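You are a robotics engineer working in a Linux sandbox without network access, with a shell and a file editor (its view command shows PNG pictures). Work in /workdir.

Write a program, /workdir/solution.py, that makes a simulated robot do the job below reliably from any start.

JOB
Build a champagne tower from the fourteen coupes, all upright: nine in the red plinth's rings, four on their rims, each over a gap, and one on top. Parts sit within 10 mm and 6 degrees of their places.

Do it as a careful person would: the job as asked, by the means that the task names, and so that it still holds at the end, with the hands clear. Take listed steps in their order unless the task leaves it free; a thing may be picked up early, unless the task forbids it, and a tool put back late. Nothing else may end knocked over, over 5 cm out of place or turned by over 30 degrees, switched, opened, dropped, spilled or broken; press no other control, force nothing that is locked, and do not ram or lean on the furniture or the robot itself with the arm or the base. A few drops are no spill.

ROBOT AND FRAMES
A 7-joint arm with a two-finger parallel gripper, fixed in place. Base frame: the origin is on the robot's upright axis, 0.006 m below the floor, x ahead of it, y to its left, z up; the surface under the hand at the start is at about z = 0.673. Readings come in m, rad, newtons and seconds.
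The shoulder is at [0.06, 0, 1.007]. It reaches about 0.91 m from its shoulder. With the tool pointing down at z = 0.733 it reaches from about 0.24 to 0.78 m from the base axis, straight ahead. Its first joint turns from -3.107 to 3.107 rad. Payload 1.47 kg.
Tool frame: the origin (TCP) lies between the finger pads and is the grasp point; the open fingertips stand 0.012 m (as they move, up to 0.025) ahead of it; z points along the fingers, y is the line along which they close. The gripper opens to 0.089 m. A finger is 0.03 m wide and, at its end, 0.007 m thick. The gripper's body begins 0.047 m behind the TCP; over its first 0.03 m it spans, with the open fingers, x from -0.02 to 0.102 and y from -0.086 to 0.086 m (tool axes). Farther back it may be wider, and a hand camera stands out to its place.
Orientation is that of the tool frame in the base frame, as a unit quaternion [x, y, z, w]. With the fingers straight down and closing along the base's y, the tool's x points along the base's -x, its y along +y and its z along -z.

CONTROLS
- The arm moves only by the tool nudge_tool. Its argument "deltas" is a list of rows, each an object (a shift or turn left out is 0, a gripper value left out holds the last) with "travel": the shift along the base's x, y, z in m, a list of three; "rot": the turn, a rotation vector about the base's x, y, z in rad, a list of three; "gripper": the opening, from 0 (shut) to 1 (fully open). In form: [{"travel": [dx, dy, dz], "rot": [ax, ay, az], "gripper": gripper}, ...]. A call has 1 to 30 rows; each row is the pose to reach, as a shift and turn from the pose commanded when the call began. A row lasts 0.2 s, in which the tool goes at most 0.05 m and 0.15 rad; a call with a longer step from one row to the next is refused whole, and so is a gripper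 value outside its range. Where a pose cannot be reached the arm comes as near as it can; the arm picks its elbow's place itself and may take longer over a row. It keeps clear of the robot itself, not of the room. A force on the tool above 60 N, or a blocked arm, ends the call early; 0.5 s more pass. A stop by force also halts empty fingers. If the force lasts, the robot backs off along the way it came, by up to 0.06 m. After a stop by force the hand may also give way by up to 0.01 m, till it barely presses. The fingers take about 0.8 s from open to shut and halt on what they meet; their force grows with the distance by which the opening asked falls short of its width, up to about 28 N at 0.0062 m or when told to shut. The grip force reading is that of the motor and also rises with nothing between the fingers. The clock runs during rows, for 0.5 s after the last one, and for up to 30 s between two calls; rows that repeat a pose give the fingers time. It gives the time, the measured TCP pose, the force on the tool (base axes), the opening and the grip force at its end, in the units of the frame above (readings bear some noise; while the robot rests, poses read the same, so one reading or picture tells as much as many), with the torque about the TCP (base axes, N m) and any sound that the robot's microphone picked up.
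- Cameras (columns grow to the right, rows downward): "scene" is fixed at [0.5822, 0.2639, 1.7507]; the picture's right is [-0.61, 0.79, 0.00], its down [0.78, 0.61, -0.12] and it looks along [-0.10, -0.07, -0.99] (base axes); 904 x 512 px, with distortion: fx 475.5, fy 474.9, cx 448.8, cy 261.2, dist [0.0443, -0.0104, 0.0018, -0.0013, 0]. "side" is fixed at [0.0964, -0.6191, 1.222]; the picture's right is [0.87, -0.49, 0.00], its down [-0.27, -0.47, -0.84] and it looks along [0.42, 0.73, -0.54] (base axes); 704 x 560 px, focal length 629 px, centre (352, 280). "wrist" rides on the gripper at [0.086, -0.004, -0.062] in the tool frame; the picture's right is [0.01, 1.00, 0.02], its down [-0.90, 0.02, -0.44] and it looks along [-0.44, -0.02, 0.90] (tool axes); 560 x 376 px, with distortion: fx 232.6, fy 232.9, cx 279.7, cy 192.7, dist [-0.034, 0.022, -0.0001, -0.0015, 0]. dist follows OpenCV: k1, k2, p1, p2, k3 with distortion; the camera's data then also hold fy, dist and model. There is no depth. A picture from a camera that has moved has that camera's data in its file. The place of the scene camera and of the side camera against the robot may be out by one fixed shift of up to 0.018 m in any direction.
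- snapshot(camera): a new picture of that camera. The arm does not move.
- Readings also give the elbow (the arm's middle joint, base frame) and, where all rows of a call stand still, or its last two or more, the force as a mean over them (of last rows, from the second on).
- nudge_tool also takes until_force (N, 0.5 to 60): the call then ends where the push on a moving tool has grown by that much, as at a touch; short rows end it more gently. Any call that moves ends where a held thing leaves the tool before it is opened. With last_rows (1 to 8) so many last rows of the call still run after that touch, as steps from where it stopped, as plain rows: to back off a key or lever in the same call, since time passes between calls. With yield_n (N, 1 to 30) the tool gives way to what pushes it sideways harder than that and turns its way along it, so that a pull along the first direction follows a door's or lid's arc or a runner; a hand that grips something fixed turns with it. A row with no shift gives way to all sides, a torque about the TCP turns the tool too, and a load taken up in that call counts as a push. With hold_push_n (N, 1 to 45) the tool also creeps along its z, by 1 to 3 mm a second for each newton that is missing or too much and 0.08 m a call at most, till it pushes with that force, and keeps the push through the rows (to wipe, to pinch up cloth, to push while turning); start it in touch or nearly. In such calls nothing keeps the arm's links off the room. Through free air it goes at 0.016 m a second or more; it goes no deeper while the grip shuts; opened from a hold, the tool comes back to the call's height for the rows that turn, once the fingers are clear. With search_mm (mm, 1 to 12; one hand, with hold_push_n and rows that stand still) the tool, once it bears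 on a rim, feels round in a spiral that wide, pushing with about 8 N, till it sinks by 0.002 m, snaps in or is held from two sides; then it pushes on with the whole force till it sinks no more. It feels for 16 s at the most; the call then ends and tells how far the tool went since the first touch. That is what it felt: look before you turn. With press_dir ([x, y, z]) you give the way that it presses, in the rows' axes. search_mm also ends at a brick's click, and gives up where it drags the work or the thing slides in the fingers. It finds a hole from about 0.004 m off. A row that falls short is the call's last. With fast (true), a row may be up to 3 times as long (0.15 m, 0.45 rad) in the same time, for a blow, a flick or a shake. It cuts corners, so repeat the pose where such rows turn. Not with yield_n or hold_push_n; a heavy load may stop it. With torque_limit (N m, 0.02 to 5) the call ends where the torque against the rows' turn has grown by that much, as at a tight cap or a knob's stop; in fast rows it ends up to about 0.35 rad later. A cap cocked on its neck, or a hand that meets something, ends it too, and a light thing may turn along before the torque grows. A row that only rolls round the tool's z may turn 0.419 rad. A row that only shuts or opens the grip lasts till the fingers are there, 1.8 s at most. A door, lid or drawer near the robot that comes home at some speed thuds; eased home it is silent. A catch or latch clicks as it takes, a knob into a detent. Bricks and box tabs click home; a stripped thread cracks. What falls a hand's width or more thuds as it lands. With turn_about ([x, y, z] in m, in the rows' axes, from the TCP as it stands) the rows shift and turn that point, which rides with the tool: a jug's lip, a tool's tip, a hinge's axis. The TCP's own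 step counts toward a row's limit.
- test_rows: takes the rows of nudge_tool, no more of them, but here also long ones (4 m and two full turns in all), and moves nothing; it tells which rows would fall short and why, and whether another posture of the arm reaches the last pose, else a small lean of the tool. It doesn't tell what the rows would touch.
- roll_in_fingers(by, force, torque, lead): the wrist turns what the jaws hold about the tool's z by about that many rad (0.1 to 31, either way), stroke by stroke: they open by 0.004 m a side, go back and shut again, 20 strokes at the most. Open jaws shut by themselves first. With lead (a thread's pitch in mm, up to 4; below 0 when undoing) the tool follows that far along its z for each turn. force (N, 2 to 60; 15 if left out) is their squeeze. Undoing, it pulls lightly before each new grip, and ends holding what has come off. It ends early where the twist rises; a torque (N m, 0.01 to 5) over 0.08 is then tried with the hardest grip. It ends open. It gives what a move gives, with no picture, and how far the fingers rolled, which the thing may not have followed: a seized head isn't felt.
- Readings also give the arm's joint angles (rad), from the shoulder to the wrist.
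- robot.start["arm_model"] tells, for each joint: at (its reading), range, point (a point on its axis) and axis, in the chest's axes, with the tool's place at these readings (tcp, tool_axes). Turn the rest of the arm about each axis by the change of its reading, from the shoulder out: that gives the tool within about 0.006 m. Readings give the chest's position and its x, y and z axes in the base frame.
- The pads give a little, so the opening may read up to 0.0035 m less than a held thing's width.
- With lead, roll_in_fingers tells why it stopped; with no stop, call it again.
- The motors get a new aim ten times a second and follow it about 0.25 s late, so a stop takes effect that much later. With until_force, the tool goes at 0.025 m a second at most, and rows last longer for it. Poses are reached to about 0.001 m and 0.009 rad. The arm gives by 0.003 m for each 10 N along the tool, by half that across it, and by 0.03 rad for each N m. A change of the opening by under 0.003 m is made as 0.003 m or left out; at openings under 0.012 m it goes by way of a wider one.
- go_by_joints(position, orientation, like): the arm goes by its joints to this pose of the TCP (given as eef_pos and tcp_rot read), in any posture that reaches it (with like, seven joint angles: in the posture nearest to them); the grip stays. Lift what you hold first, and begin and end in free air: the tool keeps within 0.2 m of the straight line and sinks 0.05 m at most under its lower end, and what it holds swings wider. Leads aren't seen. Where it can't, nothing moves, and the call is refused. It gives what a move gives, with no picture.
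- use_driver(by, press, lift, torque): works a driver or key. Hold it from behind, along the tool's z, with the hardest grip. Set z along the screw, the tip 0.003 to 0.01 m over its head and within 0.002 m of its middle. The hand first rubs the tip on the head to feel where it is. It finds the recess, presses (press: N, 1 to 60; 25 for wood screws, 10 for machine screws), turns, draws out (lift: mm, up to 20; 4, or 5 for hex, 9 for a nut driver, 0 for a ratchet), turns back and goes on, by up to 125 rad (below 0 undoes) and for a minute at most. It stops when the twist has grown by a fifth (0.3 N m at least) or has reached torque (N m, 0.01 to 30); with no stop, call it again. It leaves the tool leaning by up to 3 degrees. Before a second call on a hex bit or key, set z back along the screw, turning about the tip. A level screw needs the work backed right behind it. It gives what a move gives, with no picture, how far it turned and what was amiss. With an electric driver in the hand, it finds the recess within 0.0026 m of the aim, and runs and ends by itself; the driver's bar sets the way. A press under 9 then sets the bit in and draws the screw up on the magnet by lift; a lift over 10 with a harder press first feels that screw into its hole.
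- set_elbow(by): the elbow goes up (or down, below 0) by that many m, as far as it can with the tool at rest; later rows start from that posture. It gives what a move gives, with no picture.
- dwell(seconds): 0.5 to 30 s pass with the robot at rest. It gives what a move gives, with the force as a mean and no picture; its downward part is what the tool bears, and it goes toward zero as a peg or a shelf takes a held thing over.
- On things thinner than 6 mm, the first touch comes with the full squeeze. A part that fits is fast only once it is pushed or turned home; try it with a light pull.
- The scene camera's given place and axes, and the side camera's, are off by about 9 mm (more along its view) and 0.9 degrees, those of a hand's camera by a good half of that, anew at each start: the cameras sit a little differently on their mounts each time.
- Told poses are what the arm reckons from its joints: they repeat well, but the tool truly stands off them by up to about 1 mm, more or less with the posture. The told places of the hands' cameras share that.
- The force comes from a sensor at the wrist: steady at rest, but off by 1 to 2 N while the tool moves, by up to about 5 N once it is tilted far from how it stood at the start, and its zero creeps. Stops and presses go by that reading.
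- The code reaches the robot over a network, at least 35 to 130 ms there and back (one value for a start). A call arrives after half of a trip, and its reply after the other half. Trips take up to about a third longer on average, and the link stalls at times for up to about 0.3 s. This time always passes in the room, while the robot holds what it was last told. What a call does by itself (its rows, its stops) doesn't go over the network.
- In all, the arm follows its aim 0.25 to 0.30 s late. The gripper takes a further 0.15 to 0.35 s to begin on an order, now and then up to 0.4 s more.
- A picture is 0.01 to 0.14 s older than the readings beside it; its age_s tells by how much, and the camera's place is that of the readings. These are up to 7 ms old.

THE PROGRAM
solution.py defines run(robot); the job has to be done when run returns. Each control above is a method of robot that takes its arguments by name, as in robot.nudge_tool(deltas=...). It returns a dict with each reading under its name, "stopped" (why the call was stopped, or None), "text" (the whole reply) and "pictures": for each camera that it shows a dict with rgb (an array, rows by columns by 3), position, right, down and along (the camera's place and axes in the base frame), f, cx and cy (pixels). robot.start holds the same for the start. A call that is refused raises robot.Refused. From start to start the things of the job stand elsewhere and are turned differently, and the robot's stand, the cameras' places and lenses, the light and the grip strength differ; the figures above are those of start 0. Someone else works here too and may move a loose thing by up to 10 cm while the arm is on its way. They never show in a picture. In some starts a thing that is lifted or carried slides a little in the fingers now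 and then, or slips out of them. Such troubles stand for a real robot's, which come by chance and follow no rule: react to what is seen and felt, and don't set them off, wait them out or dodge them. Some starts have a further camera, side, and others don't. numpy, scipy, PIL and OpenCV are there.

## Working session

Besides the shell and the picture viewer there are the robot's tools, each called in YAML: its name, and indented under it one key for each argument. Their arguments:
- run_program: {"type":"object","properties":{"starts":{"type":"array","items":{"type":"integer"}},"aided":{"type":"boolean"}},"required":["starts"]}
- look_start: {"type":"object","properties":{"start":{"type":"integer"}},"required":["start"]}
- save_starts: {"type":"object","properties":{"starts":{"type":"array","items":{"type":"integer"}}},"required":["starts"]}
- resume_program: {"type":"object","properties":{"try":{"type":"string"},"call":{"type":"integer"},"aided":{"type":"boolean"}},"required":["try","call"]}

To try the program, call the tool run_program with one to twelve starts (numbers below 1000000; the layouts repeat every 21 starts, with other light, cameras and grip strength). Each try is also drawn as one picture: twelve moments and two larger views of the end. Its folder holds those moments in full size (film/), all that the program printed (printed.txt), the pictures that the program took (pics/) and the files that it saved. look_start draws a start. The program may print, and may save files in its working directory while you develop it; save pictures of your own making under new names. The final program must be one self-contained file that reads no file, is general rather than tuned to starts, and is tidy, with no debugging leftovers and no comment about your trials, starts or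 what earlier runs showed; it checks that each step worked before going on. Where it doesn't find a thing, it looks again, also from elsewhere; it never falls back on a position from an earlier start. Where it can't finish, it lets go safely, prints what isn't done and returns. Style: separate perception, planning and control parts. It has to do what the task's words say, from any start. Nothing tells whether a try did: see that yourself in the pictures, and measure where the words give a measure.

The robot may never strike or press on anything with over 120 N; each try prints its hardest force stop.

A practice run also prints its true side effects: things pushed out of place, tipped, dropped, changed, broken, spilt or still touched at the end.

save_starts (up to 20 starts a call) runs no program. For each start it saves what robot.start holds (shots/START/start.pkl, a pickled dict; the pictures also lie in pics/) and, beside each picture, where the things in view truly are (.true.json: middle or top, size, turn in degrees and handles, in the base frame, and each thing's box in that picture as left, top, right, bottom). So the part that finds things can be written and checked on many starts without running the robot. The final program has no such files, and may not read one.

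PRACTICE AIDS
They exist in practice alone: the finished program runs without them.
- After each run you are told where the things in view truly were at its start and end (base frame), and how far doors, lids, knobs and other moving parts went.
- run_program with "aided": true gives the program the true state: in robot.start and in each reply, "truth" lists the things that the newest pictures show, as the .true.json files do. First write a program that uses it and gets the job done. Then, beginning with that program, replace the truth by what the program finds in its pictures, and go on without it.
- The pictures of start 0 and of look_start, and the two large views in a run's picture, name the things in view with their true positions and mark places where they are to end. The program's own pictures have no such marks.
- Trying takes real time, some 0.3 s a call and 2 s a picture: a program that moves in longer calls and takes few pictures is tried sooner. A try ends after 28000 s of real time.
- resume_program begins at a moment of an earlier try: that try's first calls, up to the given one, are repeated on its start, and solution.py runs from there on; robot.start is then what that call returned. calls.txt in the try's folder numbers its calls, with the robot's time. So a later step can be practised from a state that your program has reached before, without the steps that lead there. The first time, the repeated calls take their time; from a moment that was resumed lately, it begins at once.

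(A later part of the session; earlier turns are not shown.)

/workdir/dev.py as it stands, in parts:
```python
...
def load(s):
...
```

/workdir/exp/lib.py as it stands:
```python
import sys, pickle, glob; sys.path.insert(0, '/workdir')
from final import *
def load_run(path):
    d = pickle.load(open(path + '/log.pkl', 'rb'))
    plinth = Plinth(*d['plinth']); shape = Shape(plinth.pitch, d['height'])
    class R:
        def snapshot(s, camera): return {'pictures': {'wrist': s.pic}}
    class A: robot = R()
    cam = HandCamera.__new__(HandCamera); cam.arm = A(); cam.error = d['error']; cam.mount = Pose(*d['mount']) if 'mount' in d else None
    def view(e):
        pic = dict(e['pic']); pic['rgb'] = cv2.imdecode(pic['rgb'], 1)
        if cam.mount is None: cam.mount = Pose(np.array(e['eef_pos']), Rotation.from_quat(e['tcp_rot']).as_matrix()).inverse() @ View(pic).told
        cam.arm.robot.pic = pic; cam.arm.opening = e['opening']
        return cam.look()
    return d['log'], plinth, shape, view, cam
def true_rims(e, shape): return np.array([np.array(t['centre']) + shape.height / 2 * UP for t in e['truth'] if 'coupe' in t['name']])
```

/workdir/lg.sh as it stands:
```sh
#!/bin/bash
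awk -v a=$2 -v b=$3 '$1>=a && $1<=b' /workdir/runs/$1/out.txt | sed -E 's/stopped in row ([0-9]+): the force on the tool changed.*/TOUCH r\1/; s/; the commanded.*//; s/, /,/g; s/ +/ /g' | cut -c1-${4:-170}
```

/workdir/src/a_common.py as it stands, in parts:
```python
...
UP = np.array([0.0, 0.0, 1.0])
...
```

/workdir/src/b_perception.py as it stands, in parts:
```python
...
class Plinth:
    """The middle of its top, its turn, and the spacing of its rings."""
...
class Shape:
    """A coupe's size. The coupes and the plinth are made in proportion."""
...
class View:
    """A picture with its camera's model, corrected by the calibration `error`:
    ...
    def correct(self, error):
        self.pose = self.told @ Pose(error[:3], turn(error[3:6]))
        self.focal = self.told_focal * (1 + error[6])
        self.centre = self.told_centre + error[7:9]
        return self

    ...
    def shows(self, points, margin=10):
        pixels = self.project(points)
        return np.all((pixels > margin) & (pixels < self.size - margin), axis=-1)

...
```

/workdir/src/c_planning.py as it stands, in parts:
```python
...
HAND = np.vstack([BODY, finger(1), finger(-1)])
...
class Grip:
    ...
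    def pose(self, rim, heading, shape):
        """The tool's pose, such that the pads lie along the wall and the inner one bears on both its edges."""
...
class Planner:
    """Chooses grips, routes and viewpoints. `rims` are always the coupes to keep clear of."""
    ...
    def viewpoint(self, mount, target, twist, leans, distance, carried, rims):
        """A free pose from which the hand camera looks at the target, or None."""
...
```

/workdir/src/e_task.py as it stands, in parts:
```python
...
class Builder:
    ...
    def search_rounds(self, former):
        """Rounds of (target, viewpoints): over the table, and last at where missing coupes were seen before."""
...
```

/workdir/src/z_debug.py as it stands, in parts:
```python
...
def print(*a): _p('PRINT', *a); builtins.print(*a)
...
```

```bash
cd /workdir; for s in 1 3 6 16; do echo == $s; grep -E 'lying|PICKUP|PRINT' runs/027_start$s/out.txt | cut -c1-150; done; n=$(grep PICKUP runs/027_start1/out.txt | tail -1 | awk '{print $1}'); ./lg.sh 027_start1 $n $((n+24)) 200
```

```text
== 1
  65   85.6 PRINT Leaving out a view: a move ended early (out of reach).
 187  278.7 PRINT Looking again: INJECTED drop.
 236  345.1 PRINT Leaving out a view: a move ended early (out of reach).
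 236  345.1 lying 15 [570.7, 312.1, 906.5] [4.2, 2.4, 1.7] [-0.6   0.79  0.09] sup 0.36 true-est [-0.0, 1.2, 0.5] tilt 86
 236  345.1 lying 15 [294.8, 116.5, 916.3] [-7.7, 10.6, -7.4] [-0.88 -0.46  0.12] sup 0.18 true-est [149.1, 78.0, 30.5] tilt 0
 236  345.1 lying 15 [86.4, 410.6, 909.0] [8.3, 1.1, 4.3] [0.23 0.96 0.18] sup 0.21 true-est [50.7, -51.1, 22.3] tilt 0
 236  345.1 lying 15 [307.7, 278.9, 927.0] [1.1, 1.3, 3.2] [0.68 0.73 0.11] sup 0.17 true-est [-145.1, 67.5, 0.4] tilt 0
 236  345.1 lying 15 [571.8, -115.6, 908.4] [3.3, 1.8, 3.6] [0.87 0.49 0.02] sup 0.19 true-est [74.9, 59.5, 13.8] tilt 0
 236  345.1 PICKUP [570.7, 312.1, 906.5] [-0.6   0.79  0.09] (Grip(lean=np.float64(0.9773843811168246), side=-1), array([-0.47,  0.12, -0.87]))
 241  388.3 lying 1 [571.0, 312.0, 906.2] [0.3, -0.1, -0.3] [-0.6   0.79  0.06] sup 0.58 true-est [-0.5, 1.3, -0.6] tilt 86
 249  399.4 PRINT Looking again: a move ended early (out of reach).
 253  402.7 PRINT Putting the coupe aside did not work: a move ended early (out of reach).
 302  467.2 PRINT Leaving out a view: a move ended early (out of reach).
 302  467.2 PRINT END OF TEST missing 0 tower 3
 302  467.2 PRINT The tower stands.
== 3
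 170  240.8 PRINT Looking again: INJECTED drop.
 244  338.9 lying 24 [644.9, 284.8, 746.7] [1.6, 0.3, -2.2] [ 0.98 -0.18  0.08] sup 0.19 true-est [81.1, -17.4, 13.1] tilt 0
 244  338.9 lying 24 [426.8, 402.5, 734.8] [-1.6, 2.4, 2.2] [-0.37 -0.92  0.1 ] sup 0.38 true-est [-2.0, -0.8, 0.0] tilt 85
 244  338.9 lying 24 [467.7, -367.2, 738.2] [1.0, 3.7, 5.7] [0.33 0.94 0.09] sup 0.18 true-est [21.7, 93.2, 6.0] tilt 0
 244  338.9 lying 24 [699.3, 44.1, 754.0] [-1.2, 3.9, 5.1] [-0.35 -0.93  0.08] sup 0.16 true-est [30.4, 85.2, 5.7] tilt 0
 244  338.9 lying 24 [586.3, 127.0, 752.3] [-2.2, 8.4, 3.4] [0.98 0.11 0.16] sup 0.16 true-est [-97.2, 9.4, -4.4] tilt 0
 244  338.9 PICKUP [426.8, 402.5, 734.8] [-0.37 -0.92  0.1 ] None
 281  422.8 PICKUP [426.8, 402.5, 734.8] [-0.37 -0.92  0.1 ] None
 317  475.1 PICKUP [426.8, 402.5, 734.8] [-0.37 -0.92  0.1 ] None
 356  531.8 PICKUP [426.8, 402.5, 734.8] [-0.37 -0.92  0.1 ] None
 394  588.8 PICKUP [426.8, 402.5, 734.8] [-0.37 -0.92  0.1 ] None
 432  643.7 PICKUP [426.8, 402.5, 734.8] [-0.37 -0.92  0.1 ] (Grip(lean=np.float64(0.9773843811168246), side=1), array([-0.47, -0.02, -0.88]))
 437  654.3 lying 1 [425.7, 403.2, 734.7] [-1.1, 0.6, -0.0] [-0.36 -0.93  0.1 ] sup 0.54 true-est [-0.1, -1.7, -0.1] tilt 85
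 473  709.2 PRINT END OF TEST missing 0 tower 8
 473  709.2 PRINT The tower stands.
== 6
 176  265.4 PRINT Looking again: INJECTED drop.
 250  365.6 lying 24 [596.4, -67.1, 743.4] [1.5, -3.0, 1.1] [-0.64 -0.77  0.08] sup 0.30 true-est [-0.6, -0.1, -0.6] tilt 85
 250  365.6 lying 24 [562.2, 261.3, 744.1] [8.6, 2.4, -14.0] [ 1.   -0.08 -0.04] sup 0.18 true-est [68.9, -6.2, 18.8] tilt 0
 250  365.6 lying 24 [425.6, 219.9, 756.7] [0.5, 5.8, -1.5] [ 0.3  -0.95  0.13] sup 0.16 true-est [-78.3, 84.4, -0.8] tilt 0
 250  365.6 lying 24 [510.3, 34.9, 752.5] [-1.1, -1.2, -5.6] [ 0.09 -1.   -0.01] sup 0.15 true-est [89.0, 9.1, 12.1] tilt 0
 250  365.6 lying 24 [380.0, 112.3, 754.5] [0.7, 5.4, -3.6] [-0.98  0.13  0.13] sup 0.15 true-est [-139.4, -34.0, 1.8] tilt 0
 250  365.6 PICKUP [596.4, -67.1, 743.4] [-0.64 -0.77  0.08] None
 286  449.2 PICKUP [596.4, -67.1, 743.4] [-0.64 -0.77  0.08] None
 322  503.6 PICKUP [596.4, -67.1, 743.4] [-0.64 -0.77  0.08] None
 359  558.6 PICKUP [596.4, -67.1, 743.4] [-0.64 -0.77  0.08] None
 398  615.9 PICKUP [596.4, -67.1, 743.4] [-0.64 -0.77  0.08] None
 435  670.7 PICKUP [596.4, -67.1, 743.4] [-0.64 -0.77  0.08] (Grip(lean=np.float64(0.9773843811168246), side=1), array([-0.49,  0.01, -0.87]))
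 440  681.4 lying 1 [596.5, -67.0, 743.9] [0.0, 0.1, 0.4] [-0.64 -0.76  0.08] sup 0.53 true-est [-0.9, 0.0, -1.1] tilt 85
 474  735.5 PRINT END OF TEST missing 0 tower 8
 474  735.5 PRINT The tower stands.
== 16
 228  317.6 PRINT Looking again: INJECTED drop.
 302  418.5 lying 24 [418.9, 344.1, 828.3] [-3.3, 3.5, 3.7] [-0.82 -0.56  0.11] sup 0.39 true-est [-0.2, 1.3, -0.4] tilt 85
 302  418.5 lying 24 [508.4, 157.0, 842.4] [-0.2, 3.9, 2.7] [-0.64  0.76  0.07] sup 0.18 true-est [58.4, 53.7, 11.9] tilt 0
 302  418.5 lying 24 [451.6, 105.3, 839.4] [-1.0, 0.3, -0.4] [-0.66  0.75  0.06] sup 0.16 true-est [-118.7, -7.3, -0.6] tilt 0
 302  418.5 lying 24 [535.0, -310.4, 818.7] [-0.3, 0.8, -5.9] [0.98 0.19 0.02] sup 0.15 true-est [140.7, 168.0, 18.3] tilt 0
 302  418.5 lying 24 [408.1, 262.5, 837.9] [-4.4, -2.6, -1.9] [-0.74  0.67  0.11] sup 0.17 true-est [55.4, 55.8, 18.3] tilt 0
 302  418.5 PICKUP [418.9, 344.1, 828.3] [-0.82 -0.56  0.11] None
 340  508.3 PICKUP [418.9, 344.1, 828.3] [-0.82 -0.56  0.11] None
 376  564.5 PICKUP [418.9, 344.1, 828.3] [-0.82 -0.56  0.11] None
 416  625.1 PICKUP [418.9, 344.1, 828.3] [-0.82 -0.56  0.11] None
 454  683.4 PICKUP [418.9, 344.1, 828.3] [-0.82 -0.56  0.11] None
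 499  751.6 PICKUP [418.9, 344.1, 828.3] [-0.82 -0.56  0.11] (Grip(lean=np.float64(0.9773843811168246), side=-1), array([-0.46,  0.07, -0.88]))
 505  764.4 lying 1 [417.6, 344.2, 827.3] [-1.3, 0.1, -1.0] [-0.79 -0.6   0.11] sup 0.47 true-est [2.5, -0.7, 0.8] tilt 85
 541  820.8 PRINT END OF TEST missing 0 tower 8
 541  820.8 PRINT The tower stands.
 236 345.1 . nudge [-0.0831,0.3561,1.2107] F [0.2,-0.1,-0.3] op 0.02 q [3.0,-0.3,-0.8,1.5,-0.3,1.8,-1.1] EXTRA {'out of reach,approached as far as the arm can': "row 12 (row 12: the arm would meet the
 236 345.1 PRINT Leaving out a view: a move ended early (out of reach).
 236 345.1 plinth 15 [0.0,0.0] sup 0.70 here 0.70 [372.5,243.4,883.6] 34.4 [[0.373,0.244,34.0]]
 236 345.1 stand 15 0.02 [-11.7,-5.1,0.0] sup 0.08 true-est [83.2,53.7,-228.6] tilt 0
 236 345.1 stand 15 0.02 [-12.6,-5.1,0.0] sup 0.05 true-est [24.8,64.5,-114.6] tilt 0
 236 345.1 stand 15 0.02 [-12.9,-5.7,0.0] sup 0.04 true-est [24.1,65.6,-114.6] tilt 0
 236 345.1 stand 15 0.02 [18.9,18.0,0.0] sup 0.05 true-est [64.8,90.3,-114.6] tilt 0
 236 345.1 stand 15 0.02 [9.3,21.0,0.0] sup 0.05 true-est [73.4,87.9,-114.6] tilt 0
 236 345.1 stand 15 0.02 [0.3,-1.2,0.0] sup 0.54 true-est [0.6,0.3,-0.6] tilt 0
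 236 345.1 stand 15 0.02 [-1.2,-0.3,0.0] sup 0.53 true-est [1.1,-0.1,-0.6] tilt 0
 236 345.1 stand 15 0.02 [0.3,0.0,0.0] sup 0.52 true-est [0.7,0.2,-0.6] tilt 0
 236 345.1 stand 15 0.02 [11.4,-6.9,0.0] sup 0.08 true-est [61.0,55.0,-0.6] tilt 0
 236 345.1 stand 15 0.02 [4.8,1.8,0.0] sup 0.11 true-est [66.7,46.8,-0.6] tilt 0
 236 345.1 stand 15 0.02 [-5.7,-18.9,0.0] sup 0.07 true-est [78.2,68.0,-0.6] tilt 0
 236 345.1 stand 15 0.02 [16.2,-1.8,0.0] sup 0.07 true-est [-144.2,40.8,-19.6] tilt 0
 236 345.1 stand 15 0.02 [12.6,0.6,0.0] sup 0.09 true-est [130.4,97.0,-0.6] tilt 0
 236 345.1 stand 15 0.02 [10.8,14.1,0.0] sup 0.07 true-est [133.2,84.0,-0.6] tilt 0
 236 345.1 found 15 [0.59,0.58,0.57,0.57,0.55,0.53,0.52,0.52,0.48,0.43,0.12,0.11,0.11,0.11,0.1]
 236 345.1 plinth 15 [0.0,0.0] sup 0.70 here 0.70 [372.5,243.4,883.6] 34.4 [[0.373,0.244,34.0]]
 236 345.1 stand 15 0.02 [-11.7,-5.1,0.0] sup 0.08 true-est [83.2,53.7,-228.6] tilt 0
 236 345.1 stand 15 0.02 [-12.6,-5.1,0.0] sup 0.05 true-est [24.8,64.5,-114.6] tilt 0
 236 345.1 stand 15 0.02 [-12.9,-5.7,0.0] sup 0.04 true-est [24.1,65.6,-114.6] tilt 0
 236 345.1 stand 15 0.02 [18.9,18.0,0.0] sup 0.05 true-est [64.8,90.3,-114.6] tilt 0
 236 345.1 stand 15 0.02 [9.3,21.0,0.0] sup 0.05 true-est [73.4,87.9,-114.6] tilt 0
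 236 345.1 stand 15 0.02 [0.3,-1.2,0.0] sup 0.54 true-est [0.6,0.3,-0.6] tilt 0
 236 345.1 stand 15 0.02 [-1.2,-0.3,0.0] sup 0.53 true-est [1.1,-0.1,-0.6] tilt 0
 236 345.1 stand 15 0.02 [0.3,0.0,0.0] sup 0.52 true-est [0.7,0.2,-0.6] tilt 0
 236 345.1 stand 15 0.02 [11.4,-6.9,0.0] sup 0.08 true-est [61.0,55.0,-0.6] tilt 0
 236 345.1 stand 15 0.02 [4.8,1.8,0.0] sup 0.11 true-est [66.7,46.8,-0.6] tilt 0
 236 345.1 stand 15 0.02 [-5.7,-18.9,0.0] sup 0.07 true-est [78.2,68.0,-0.6] tilt 0
 236 345.1 stand 15 0.02 [16.2,-1.8,0.0] sup 0.07 true-est [-144.2,40.8,-19.6] tilt 0
 236 345.1 stand 15 0.02 [12.6,0.6,0.0] sup 0.09 true-est [130.4,97.0,-0.6] tilt 0
 236 345.1 stand 15 0.02 [10.8,14.1,0.0] sup 0.07 true-est [133.2,84.0,-0.6] tilt 0
 236 345.1 found 15 [0.59,0.58,0.57,0.57,0.55,0.53,0.52,0.52,0.48,0.43,0.12,0.11,0.11,0.11,0.1]
 236 345.1 lying 15 [570.7,312.1,906.5] [4.2,2.4,1.7] [-0.6 0.79 0.09] sup 0.36 true-est [-0.0,1.2,0.5] tilt 86
 236 345.1 lying 15 [294.8,116.5,916.3] [-7.7,10.6,-7.4] [-0.88 -0.46 0.12] sup 0.18 true-est [149.1,78.0,30.5] tilt 0
 236 345.1 lying 15 [86.4,410.6,909.0] [8.3,1.1,4.3] [0.23 0.96 0.18] sup 0.21 true-est [50.7,-51.1,22.3] tilt 0
 236 345.1 lying 15 [307.7,278.9,927.0] [1.1,1.3,3.2] [0.68 0.73 0.11] sup 0.17 true-est [-145.1,67.5,0.4] tilt 0
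 236 345.1 lying 15 [571.8,-115.6,908.4] [3.3,1.8,3.6] [0.87 0.49 0.02] sup 0.19 true-est [74.9,59.5,13.8] tilt 0
 236 345.1 PICKUP [570.7,312.1,906.5] [-0.6 0.79 0.09] (Grip(lean=np.float64(0.9773843811168246),side=-1),array([-0.47, 0.12,-0.87]))
 237 376.8 . nudge [-0.0836,0.3571,1.2106] F [0.1,-0.1,-0.2] op 0.02 q [3.0,-0.3,-0.8,1.5,-0.3,1.8,-1.1] 
 238 380.9 . go_by [0.577,0.3622,1.0391] F [0.3,0.1,-0.3] op 0.02 q [0.8,0.5,-0.1,1.2,-0.5,1.4,-1.3] 
 240 388.3 . nudge 3.0 [0.5782,0.3618,0.9156] F [0.6,0.0,-0.3] op 0.02 q [0.8,0.6,-0.1,1.5,-0.5,1.1,-1.1] 
 241 388.3 lying 1 [571.0,312.0,906.2] [0.3,-0.1,-0.3] [-0.6 0.79 0.06] sup 0.58 true-est [-0.5,1.3,-0.6] tilt 86
 242 391.0 . nudge 3.0 [0.5996,0.3331,0.9119] F [0.5,-0.1,-0.2] op 0.02 q [0.8,0.6,-0.1,1.5,-0.5,1.1,-1.2] 
 243 392.6 . nudge [0.5994,0.3336,0.9131] F [1.1,0.1,2.2] op 0.012 q [0.8,0.6,-0.1,1.5,-0.5,1.1,-1.2] 
 244 394.1 . nudge [0.5994,0.334,0.9274] F [0.4,-0.1,-2.5] op 0.012 q [0.8,0.6,-0.1,1.5,-0.5,1.1,-1.2] 
 245 394.1 held moved [0.1,1.6,-2.4] turned 1.6 tilt 86.1 sup 0.60 true-est [0.7,1.3,-0.3] tilt 86
 246 396.8 . nudge [0.5993,0.3335,1.0794] F [0.5,-0.1,-2.3] op 0.012 q [0.8,0.5,-0.1,1.1,-0.5,1.5,-1.4] 
 247 398.4 . nudge [0.5912,0.3288,1.1594] F [0.5,-0.1,-2.5] op 0.012 q [0.8,0.6,-0.1,0.7,-0.5,1.8,-1.5] 
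 248 398.4 REFUSED go_by_joints it found no way there; nothing moved {'position': [0.7064815687162693,0.13291227994938734,1.1591195557293825],'orientation': [0.8157676055190157,0.32192123598028977,0.4
 249 399.4 . nudge [0.5964,0.3215,1.1581] F [0.5,0.0,-2.5] op 0.012 q [0.8,0.8,-0.1,0.4,-0.4,1.9,-1.5] EXTRA {'out of reach,approached as far as the arm can': 'row 2 (row 2: the arm is stretched; shor
 249 399.4 PRINT Looking again: a move ended early (out of reach).
 251 401.4 . nudge [0.5871,0.3172,1.1592] F [0.4,-0.2,-1.9] op 0.012 q [0.8,0.6,-0.1,0.7,-0.4,1.8,-1.5] 
 252 401.4 REFUSED go_by_joints it found no way there; nothing moved {'position': [0.7064815687162693,0.13291227994938734,1.1427771754752443],'orientation': [0.8157676055190157,0.32192123598028977,0.4
 253 402.7 . nudge [0.5957,0.3051,1.1572] F [1.0,1.0,-2.3] op 0.012 q [0.7,0.8,-0.2,0.4,-0.3,1.9,-1.5] EXTRA {'out of reach,approached as far as the arm can': 'row 2 (row 2: the arm is stretched; shor
 253 402.7 PRINT Putting the coupe aside did not work: a move ended early (out of reach).
 255 405.3 . nudge [0.5869,0.3,1.1564] F [0.5,0.0,-2.3] op 0.0115 q [0.7,0.6,-0.1,0.7,-0.3,1.8,-1.4] 
 256 408.1 . go_by [0.3341,0.2672,1.1373] F [0.1,-0.1,-2.2] op 0.0115 q [0.7,-0.3,0.0,1.8,0.0,1.6,-2.0] 
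 259 411.7 . go_by [0.3655,0.2885,1.1376] F [0.1,-0.1,-2.2] op 0.0115 q [0.7,-0.2,0.0,1.7,0.0,1.6,-1.1] 
```

```bash
cd /workdir; for s in 3 16; do n=$(grep PICKUP runs/027_start$s/out.txt | tail -1 | awk '{print $1}'); ./lg.sh 027_start$s $n $((n+15)) 150; done; grep -B2 -A0 'Leaving out' runs/027_start1/out.txt | cut -c1-250
```

```text
 432 643.7 stand 1 0.015 [0.9,-0.9,0.0] sup 0.37 true-est [-0.4,0.0,-0.2] tilt 0
 432 643.7 stand 1 0.015 [14.7,-6.0,0.0] sup 0.10 true-est [-14.2,5.1,-47.4] tilt 0
 432 643.7 PICKUP [426.8,402.5,734.8] [-0.37 -0.92 0.1 ] (Grip(lean=np.float64(0.9773843811168246),side=1),array([-0.47,-0.02,-0.88]))
 433 645.2 . nudge [0.5877,0.1669,0.8592] F [0.2,-0.4,-0.5] op 0.0204 q [0.3,0.4,0.0,1.8,0.1,0.9,-0.2] 
 434 648.3 . go_by [0.4492,0.3553,0.8495] F [0.7,0.2,-0.4] op 0.0204 q [0.6,0.2,0.1,2.3,0.8,0.3,1.9] 
 436 654.3 . nudge 3.0 [0.4499,0.3559,0.7421] F [0.5,0.0,0.0] op 0.0204 q [0.4,0.5,0.5,2.2,1.2,0.0,1.3] 
 437 654.3 lying 1 [425.7,403.2,734.7] [-1.1,0.6,-0.0] [-0.36 -0.93 0.1 ] sup 0.54 true-est [-0.1,-1.7,-0.1] tilt 85
 438 656.9 . nudge 3.0 [0.4609,0.3852,0.7394] F [0.7,0.2,-0.1] op 0.0204 q [0.5,0.6,0.4,2.1,1.1,0.0,1.5] 
 439 658.5 . nudge [0.461,0.3851,0.7388] F [0.4,-0.1,0.2] op 0.0112 q [0.5,0.6,0.4,2.1,1.1,0.0,1.5] 
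 440 660.0 . nudge [0.4608,0.385,0.7545] F [0.7,0.3,-3.1] op 0.0112 q [0.5,0.5,0.3,2.2,1.1,0.1,1.6] 
 441 660.0 held moved [1.1,-1.2,0.5] turned 0.6 tilt 84.7 sup 0.57 true-est [0.3,-0.2,-1.1] tilt 85
 442 662.3 . nudge [0.4609,0.3846,0.8696] F [0.6,0.2,-3.1] op 0.0112 q [0.7,0.2,0.0,2.2,0.7,0.3,2.0] 
 443 663.8 . nudge [0.4599,0.3848,0.9491] F [0.2,0.5,-3.0] op 0.0112 q [0.7,0.1,-0.0,2.2,0.5,0.5,2.2] 
 444 663.8 REFUSED go_by_joints it found no way there; nothing moved {'position': [0.3736979326447235,0.3225155478617278,0.9491591537737238],'orientat
 445 670.5 . nudge [0.3835,0.3296,0.9494] F [1.3,0.7,-2.5] op 0.0112 q [0.8,-0.3,0.0,2.6,-1.4,0.3,1.6] 
 446 672.0 . nudge [0.3741,0.3226,0.9493] F [1.5,0.8,-2.0] op 0.0112 q [0.9,-0.3,-0.2,2.6,-2.5,0.2,2.4] 
 447 673.0 . nudge [0.3735,0.3226,0.9209] F [1.3,0.8,-2.0] op 0.0112 q [1.0,-0.2,-0.2,2.6,-2.6,0.2,2.6] 
 499 751.6 stand 1 0.015 [1.5,1.5,0.0] sup 0.53 true-est [0.2,0.4,0.2] tilt 0
 499 751.6 stand 1 0.015 [-10.8,-8.7,0.0] sup 0.13 true-est [12.5,10.6,-45.7] tilt 0
 499 751.6 PICKUP [418.9,344.1,828.3] [-0.82 -0.56 0.11] (Grip(lean=np.float64(0.9773843811168246),side=-1),array([-0.46, 0.07,-0.88]))
 500 753.2 . nudge [0.4231,0.1685,0.9498] F [-0.2,0.1,-0.4] op 0.02 q [0.4,-0.2,0.0,2.3,-0.1,1.0,0.2] 
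 501 754.3 . nudge [0.4236,0.1688,0.9623] F [-0.2,0.1,-0.4] op 0.02 q [0.4,-0.2,0.0,2.3,-0.1,1.1,0.2] 
 502 758.3 . go_by [0.3718,0.3503,0.9614] F [-0.3,0.0,-0.3] op 0.02 q [0.8,-0.3,0.0,2.5,-0.2,0.4,-2.6] 
 503 759.4 . nudge [0.3719,0.3504,0.9414] F [-0.2,0.2,-0.2] op 0.02 q [0.8,-0.2,0.0,2.5,-0.2,0.3,-2.6] 
 504 764.4 . nudge 3.0 [0.3722,0.3501,0.8379] F [-0.3,0.2,-0.3] op 0.02 q [0.7,0.1,0.0,2.6,-0.9,0.0,-2.0] 
 505 764.4 lying 1 [417.6,344.2,827.3] [-1.3,0.1,-1.0] [-0.79 -0.6 0.11] sup 0.47 true-est [2.5,-0.7,0.8] tilt 85
 506 767.0 . nudge 3.0 [0.3959,0.3671,0.8337] F [-0.2,0.3,-0.4] op 0.02 q [0.7,0.2,0.1,2.5,-0.8,0.1,-2.1] 
 507 768.5 . nudge [0.396,0.3671,0.834] F [-0.1,0.3,-0.2] op 0.0093 q [0.7,0.2,0.1,2.5,-0.8,0.1,-2.1] 
 508 770.2 . nudge [0.3958,0.367,0.8486] F [-0.1,0.2,-0.7] op 0.0093 q [0.6,0.1,0.1,2.5,-0.7,0.1,-2.2] 
 509 770.2 held moved [1.6,1.3,-1.3] turned 1.8 tilt 85.0 sup 0.65 true-est [-1.4,-0.1,1.2] tilt 85
 510 772.7 . nudge [0.3957,0.367,0.973] F [0.0,0.1,-0.8] op 0.0093 q [0.6,-0.2,0.2,2.4,-0.1,0.4,-2.7] 
 511 774.1 . nudge [0.3958,0.3669,1.0132] F [-0.2,0.2,-0.6] op 0.0093 q [0.7,-0.2,0.2,2.3,-0.1,0.6,-2.7] 
 512 778.5 . go_by [0.3759,0.2962,1.0264] F [0.2,0.3,-0.7] op 0.0093 q [0.6,-0.6,0.2,2.9,0.0,-0.2,0.2] 
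 514 779.6 held moved [-0.5,0.7,0.5] turned 1.0 tilt 1.2 sup 0.56 true-est [-0.8,-0.9,1.6] tilt 0
 514 779.6 found 1 [0.16,0.12,0.12,0.11,0.1,0.09]
  64   80.6 REFUSED go_by_joints it found no way there; nothing moved {'position': [-0.0918046495221479, 0.35338151972225273, 1.210437389273547], 'orientation': [-0.06886674440279725, 0.9976258675051283, 0.0, 0.0], 'like': [1.9765737435627653, -0.203
  65   85.6   . nudge  [-0.0763, 0.3598, 1.2104] F [0.2, 0.0, 0.0] op 0.0888 q [2.8, -0.3, -0.7, 1.5, -0.2, 1.8, -1.1]  EXTRA {'out of reach, approached as far as the arm can': "row 12 (row 12: the arm would meet the robot's body; short by 0.017 m an
  65   85.6 PRINT Leaving out a view: a move ended early (out of reach).
--
 235  340.6 REFUSED go_by_joints it found no way there; nothing moved {'position': [-0.0918046495221479, 0.35338151972225273, 1.210437389273547], 'orientation': [-0.06886674440279725, 0.9976258675051283, 0.0, 0.0], 'like': [1.9765737435627653, -0.203
 236  345.1   . nudge  [-0.0831, 0.3561, 1.2107] F [0.2, -0.1, -0.3] op 0.02 q [3.0, -0.3, -0.8, 1.5, -0.3, 1.8, -1.1]  EXTRA {'out of reach, approached as far as the arm can': "row 12 (row 12: the arm would meet the robot's body; short by 0.008 m an
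 236  345.1 PRINT Leaving out a view: a move ended early (out of reach).
--
 301  461.9 REFUSED go_by_joints it found no way there; nothing moved {'position': [-0.0918046495221479, 0.35338151972225273, 1.210437389273547], 'orientation': [-0.06886674440279725, 0.9976258675051283, 0.0, 0.0], 'like': [1.9765737435627653, -0.203
 302  467.2   . nudge  [-0.0832, 0.3558, 1.2103] F [0.1, -0.1, -2.0] op 0.0115 q [3.0, -0.3, -0.8, 1.5, -0.3, 1.8, -1.1]  EXTRA {'out of reach, approached as far as the arm can': "row 12 (row 12: the arm would meet the robot's body; short by 0.008 m 
 302  467.2 PRINT Leaving out a view: a move ended early (out of reach).
```

```bash
cd /workdir; grep -E 'found (9|[1-9][0-9]) ' runs/017_*/out.txt runs/016_*/out.txt runs/027_*/out.txt | awk '$2<90' | cut -c6-160 | sed 's/out.txt//; s/, 0/,/g'
cat > exp/v1.py <<'E'
import sys, time, json; sys.path.insert(0, '/workdir/exp')
from lib import *
for s in range(int(sys.argv[1]), 21, 2):
    st = pickle.load(open(f'shots/{s}/start.pkl', 'rb')); tr = json.load(open(f'/workdir/shots/{s}/pics/000_scene.true.json'))['things']
    class R: start = st
    b = Builder(R)
    pl = next(t for t in tr if 'plinth' in t['name']); cs = [t for t in tr if 'coupe' in t['name']]; H = cs[0]['size'][2]
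    b.plinth = P = Plinth(np.array(pl['centre']) + H / 12 * UP, np.radians(pl['yaw']), 0.303 * pl['size'][0]); b.shape = sh = Shape(P.pitch, H)
    rims = np.array([np.array(t['centre']) + H / 2 * UP for t in cs]); b.planner = Planner(b.arm.kinematics, sh, rims[0][2])
    v = View(st['pictures']['wrist']); out = []; n = np.zeros(len(rims), int)
    for targets in list(b.search_rounds([]))[:-1]:
        ps = [b.planner.viewpoint(b.camera.mount, t, *vp[0], HAND, []) for t, vp in targets]
        for p in ps:
            if p: v.told = p @ b.camera.mount; v.correct(np.zeros(9)); n += v.shows(rims) & (np.linalg.norm(rims - v.pose.place, axis=1) < 0.7)
        out.append('%d/%d min %d' % (sum(p is not None for p in ps), len(ps), n.min()))
    print(s, 'z %.3f' % P.centre[2], out)
E
python3 exp/v1.py 0 > /tmp/a.txt & python3 exp/v1.py 1 > /tmp/b.txt; wait; cat /tmp/a.txt /tmp/b.txt | sort -k3
```

```text
017_start17/:  66   81.9 found 17 [0.48,.46,.46,.46,.44,.44,.43,.43,.43,.42,.39,.39,.39,.38,.11,.09,.09,.09]
017_start18/:  57   72.2 found 17 [0.58,.56,.56,.56,.55,.55,.54,.54,.54,.53,.51,.51,.47,.45,.1,.09,.09,.09]
017_start20/:  52   71.2 found 17 [0.48,.48,.47,.47,.47,.46,.46,.45,.43,.43,.42,.39,.39,.39,.12,.11,.1,.09]
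017_start21/:  63   81.4 found 17 [0.55,.53,.5,.5,.5,.5,.49,.48,.48,.47,.46,.43,.43,.43,.12,.11,.1,.1]
017_start23/:  51   64.5 found 17 [0.59,.55,.55,.54,.54,.54,.54,.53,.52,.52,.51,.51,.51,.51,.12,.11,.11,.09]
017_start24/:  60   76.7 found 17 [0.47,.46,.46,.45,.44,.44,.44,.43,.43,.43,.42,.42,.42,.39,.1,.1,.1,.09]
017_start25/:  66   78.9 found 17 [0.57,.55,.53,.51,.5,.5,.5,.5,.49,.49,.48,.47,.46,.45,.14,.11,.1,.1]
017_start31/:  54   66.5 found 17 [0.52,.5,.49,.48,.47,.47,.46,.46,.45,.44,.44,.42,.41,.41,.13,.1,.09,.08]
017_start36/:  51   64.5 found 17 [0.55,.54,.54,.54,.53,.51,.5,.49,.49,.48,.47,.47,.46,.42,.13,.11,.1,.1]
017_start40/:  57   74.8 found 17 [0.6,.6,.57,.56,.56,.56,.56,.55,.55,.54,.54,.49,.49,.47,.13,.13,.11,.11]
017_start8/:  54   66.6 found 17 [0.57,.57,.56,.55,.55,.55,.55,.55,.54,.53,.52,.52,.51,.49,.13,.11,.1,.09]
016_start1/:  36   37.3 found 9 [0.6,.58,.56,.55,.54,.53,.51,.47,.43,.42,.18,.16,.14,.14,.14,.14,.13,.11]
016_start1/:  36   37.3 found 9 [0.6,.58,.56,.55,.54,.53,.51,.47,.43,.42,.18,.16,.14,.14,.14,.14,.13,.11]
016_start1/:  65   95.0 found 18 [0.6,.59,.57,.55,.54,.54,.53,.52,.5,.49,.49,.49,.48,.46,.12,.12,.12,.11]
016_start11/:  54   69.0 found 17 [0.51,.5,.5,.5,.48,.48,.48,.46,.46,.46,.45,.44,.42,.42,.12,.11,.1,.09]
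016_start12/:  54   70.2 found 17 [0.57,.56,.56,.56,.55,.54,.54,.53,.52,.52,.51,.5,.5,.49,.13,.11,.1,.1]
016_start13/:  54   62.5 found 17 [0.51,.47,.47,.46,.46,.45,.44,.43,.41,.41,.4,.4,.39,.32,.1,.09,.08,.07]
016_start14/:  60   74.2 found 17 [0.52,.52,.5,.49,.48,.47,.47,.47,.46,.46,.46,.43,.43,.43,.12,.11,.1,.09]
016_start3/:  60   70.7 found 17 [0.54,.54,.54,.54,.53,.53,.52,.52,.52,.51,.5,.5,.49,.48,.1,.09,.09,.08]
016_start4/:  51   66.0 found 17 [0.62,.61,.6,.59,.59,.58,.58,.58,.57,.57,.57,.56,.54,.5,.11,.11,.1,.09]
016_start5/:  57   76.3 found 17 [0.57,.57,.56,.55,.54,.53,.53,.53,.53,.53,.52,.52,.5,.49,.11,.1,.09,.09]
016_start6/:  54   65.5 found 17 [0.57,.56,.56,.55,.54,.53,.53,.53,.53,.52,.51,.51,.5,.49,.11,.1,.09,.08]
016_start7/:  63   74.9 found 17 [0.56,.53,.52,.51,.5,.49,.48,.48,.47,.47,.45,.43,.43,.39,.11,.1,.09,.09]
016_start8/:  54   62.5 found 17 [0.58,.57,.56,.56,.55,.55,.55,.55,.55,.54,.53,.52,.51,.5,.13,.11,.1,.09]
016_start9/:  60   73.2 found 17 [0.51,.5,.5,.5,.48,.46,.46,.46,.46,.46,.45,.45,.42,.41,.11,.1,.09,.09]
027_start1/:  36   37.0 found 9 [0.6,.57,.56,.54,.53,.53,.52,.48,.43,.42,.17,.17,.14,.14,.13,.13,.12,.12]
027_start1/:  36   37.0 found 9 [0.6,.57,.56,.54,.53,.53,.52,.48,.43,.42,.17,.17,.14,.14,.13,.13,.12,.12]
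027_start1/:  65   85.6 found 18 [0.6,.58,.56,.55,.55,.54,.53,.53,.5,.49,.49,.49,.47,.47,.12,.12,.12,.11]
027_start13/:  54   61.1 found 17 [0.51,.47,.47,.45,.44,.44,.44,.42,.42,.41,.4,.4,.39,.31,.1,.09,.07,.07]
027_start3/:  60   68.6 found 17 [0.54,.54,.54,.54,.53,.52,.52,.51,.5,.5,.5,.5,.49,.47,.09,.09,.09,.08]
027_start6/:  54   66.0 found 17 [0.56,.56,.55,.54,.54,.54,.53,.53,.52,.52,.51,.51,.49,.49,.11,.1,.09,.08]
027_start8/:  54   61.5 found 17 [0.58,.57,.57,.56,.55,.55,.55,.55,.55,.55,.53,.52,.52,.49,.12,.11,.1,.09]
2 z 0.627 ['8/8 min 3', '0/10 min 3', '10/10 min 6']
15 z 0.655 ['8/8 min 3', '5/10 min 5', '10/10 min 6']
20 z 0.686 ['8/8 min 3', '0/10 min 3', '10/10 min 5']
0 z 0.689 ['8/8 min 3', '0/10 min 3', '10/10 min 5']
3 z 0.707 ['8/8 min 2', '0/10 min 2', '10/10 min 2']
6 z 0.718 ['8/8 min 3', '0/10 min 3', '10/10 min 5']
14 z 0.730 ['8/8 min 2', '0/10 min 2', '10/10 min 3']
10 z 0.750 ['8/8 min 3', '0/10 min 3', '10/10 min 6']
18 z 0.761 ['8/8 min 2', '0/10 min 2', '10/10 min 6']
9 z 0.775 ['8/8 min 2', '0/10 min 2', '10/10 min 2']
11 z 0.776 ['8/8 min 2', '0/10 min 2', '10/10 min 3']
17 z 0.778 ['8/8 min 2', '0/10 min 2', '10/10 min 4']
4 z 0.793 ['8/8 min 2', '0/10 min 2', '10/10 min 2']
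13 z 0.805 ['8/8 min 2', '0/10 min 2', '10/10 min 2']
16 z 0.806 ['8/8 min 2', '0/10 min 2', '10/10 min 3']
8 z 0.808 ['8/8 min 1', '0/10 min 1', '10/10 min 3']
7 z 0.833 ['8/8 min 3', '0/10 min 3', '10/10 min 5']
5 z 0.841 ['8/8 min 2', '0/10 min 2', '10/10 min 4']
12 z 0.849 ['8/8 min 2', '0/10 min 2', '10/10 min 5']
19 z 0.865 ['4/8 min 1', '0/10 min 1', '10/10 min 2']
1 z 0.883 ['0/8 min 0', '0/10 min 0', '10/10 min 2']
```

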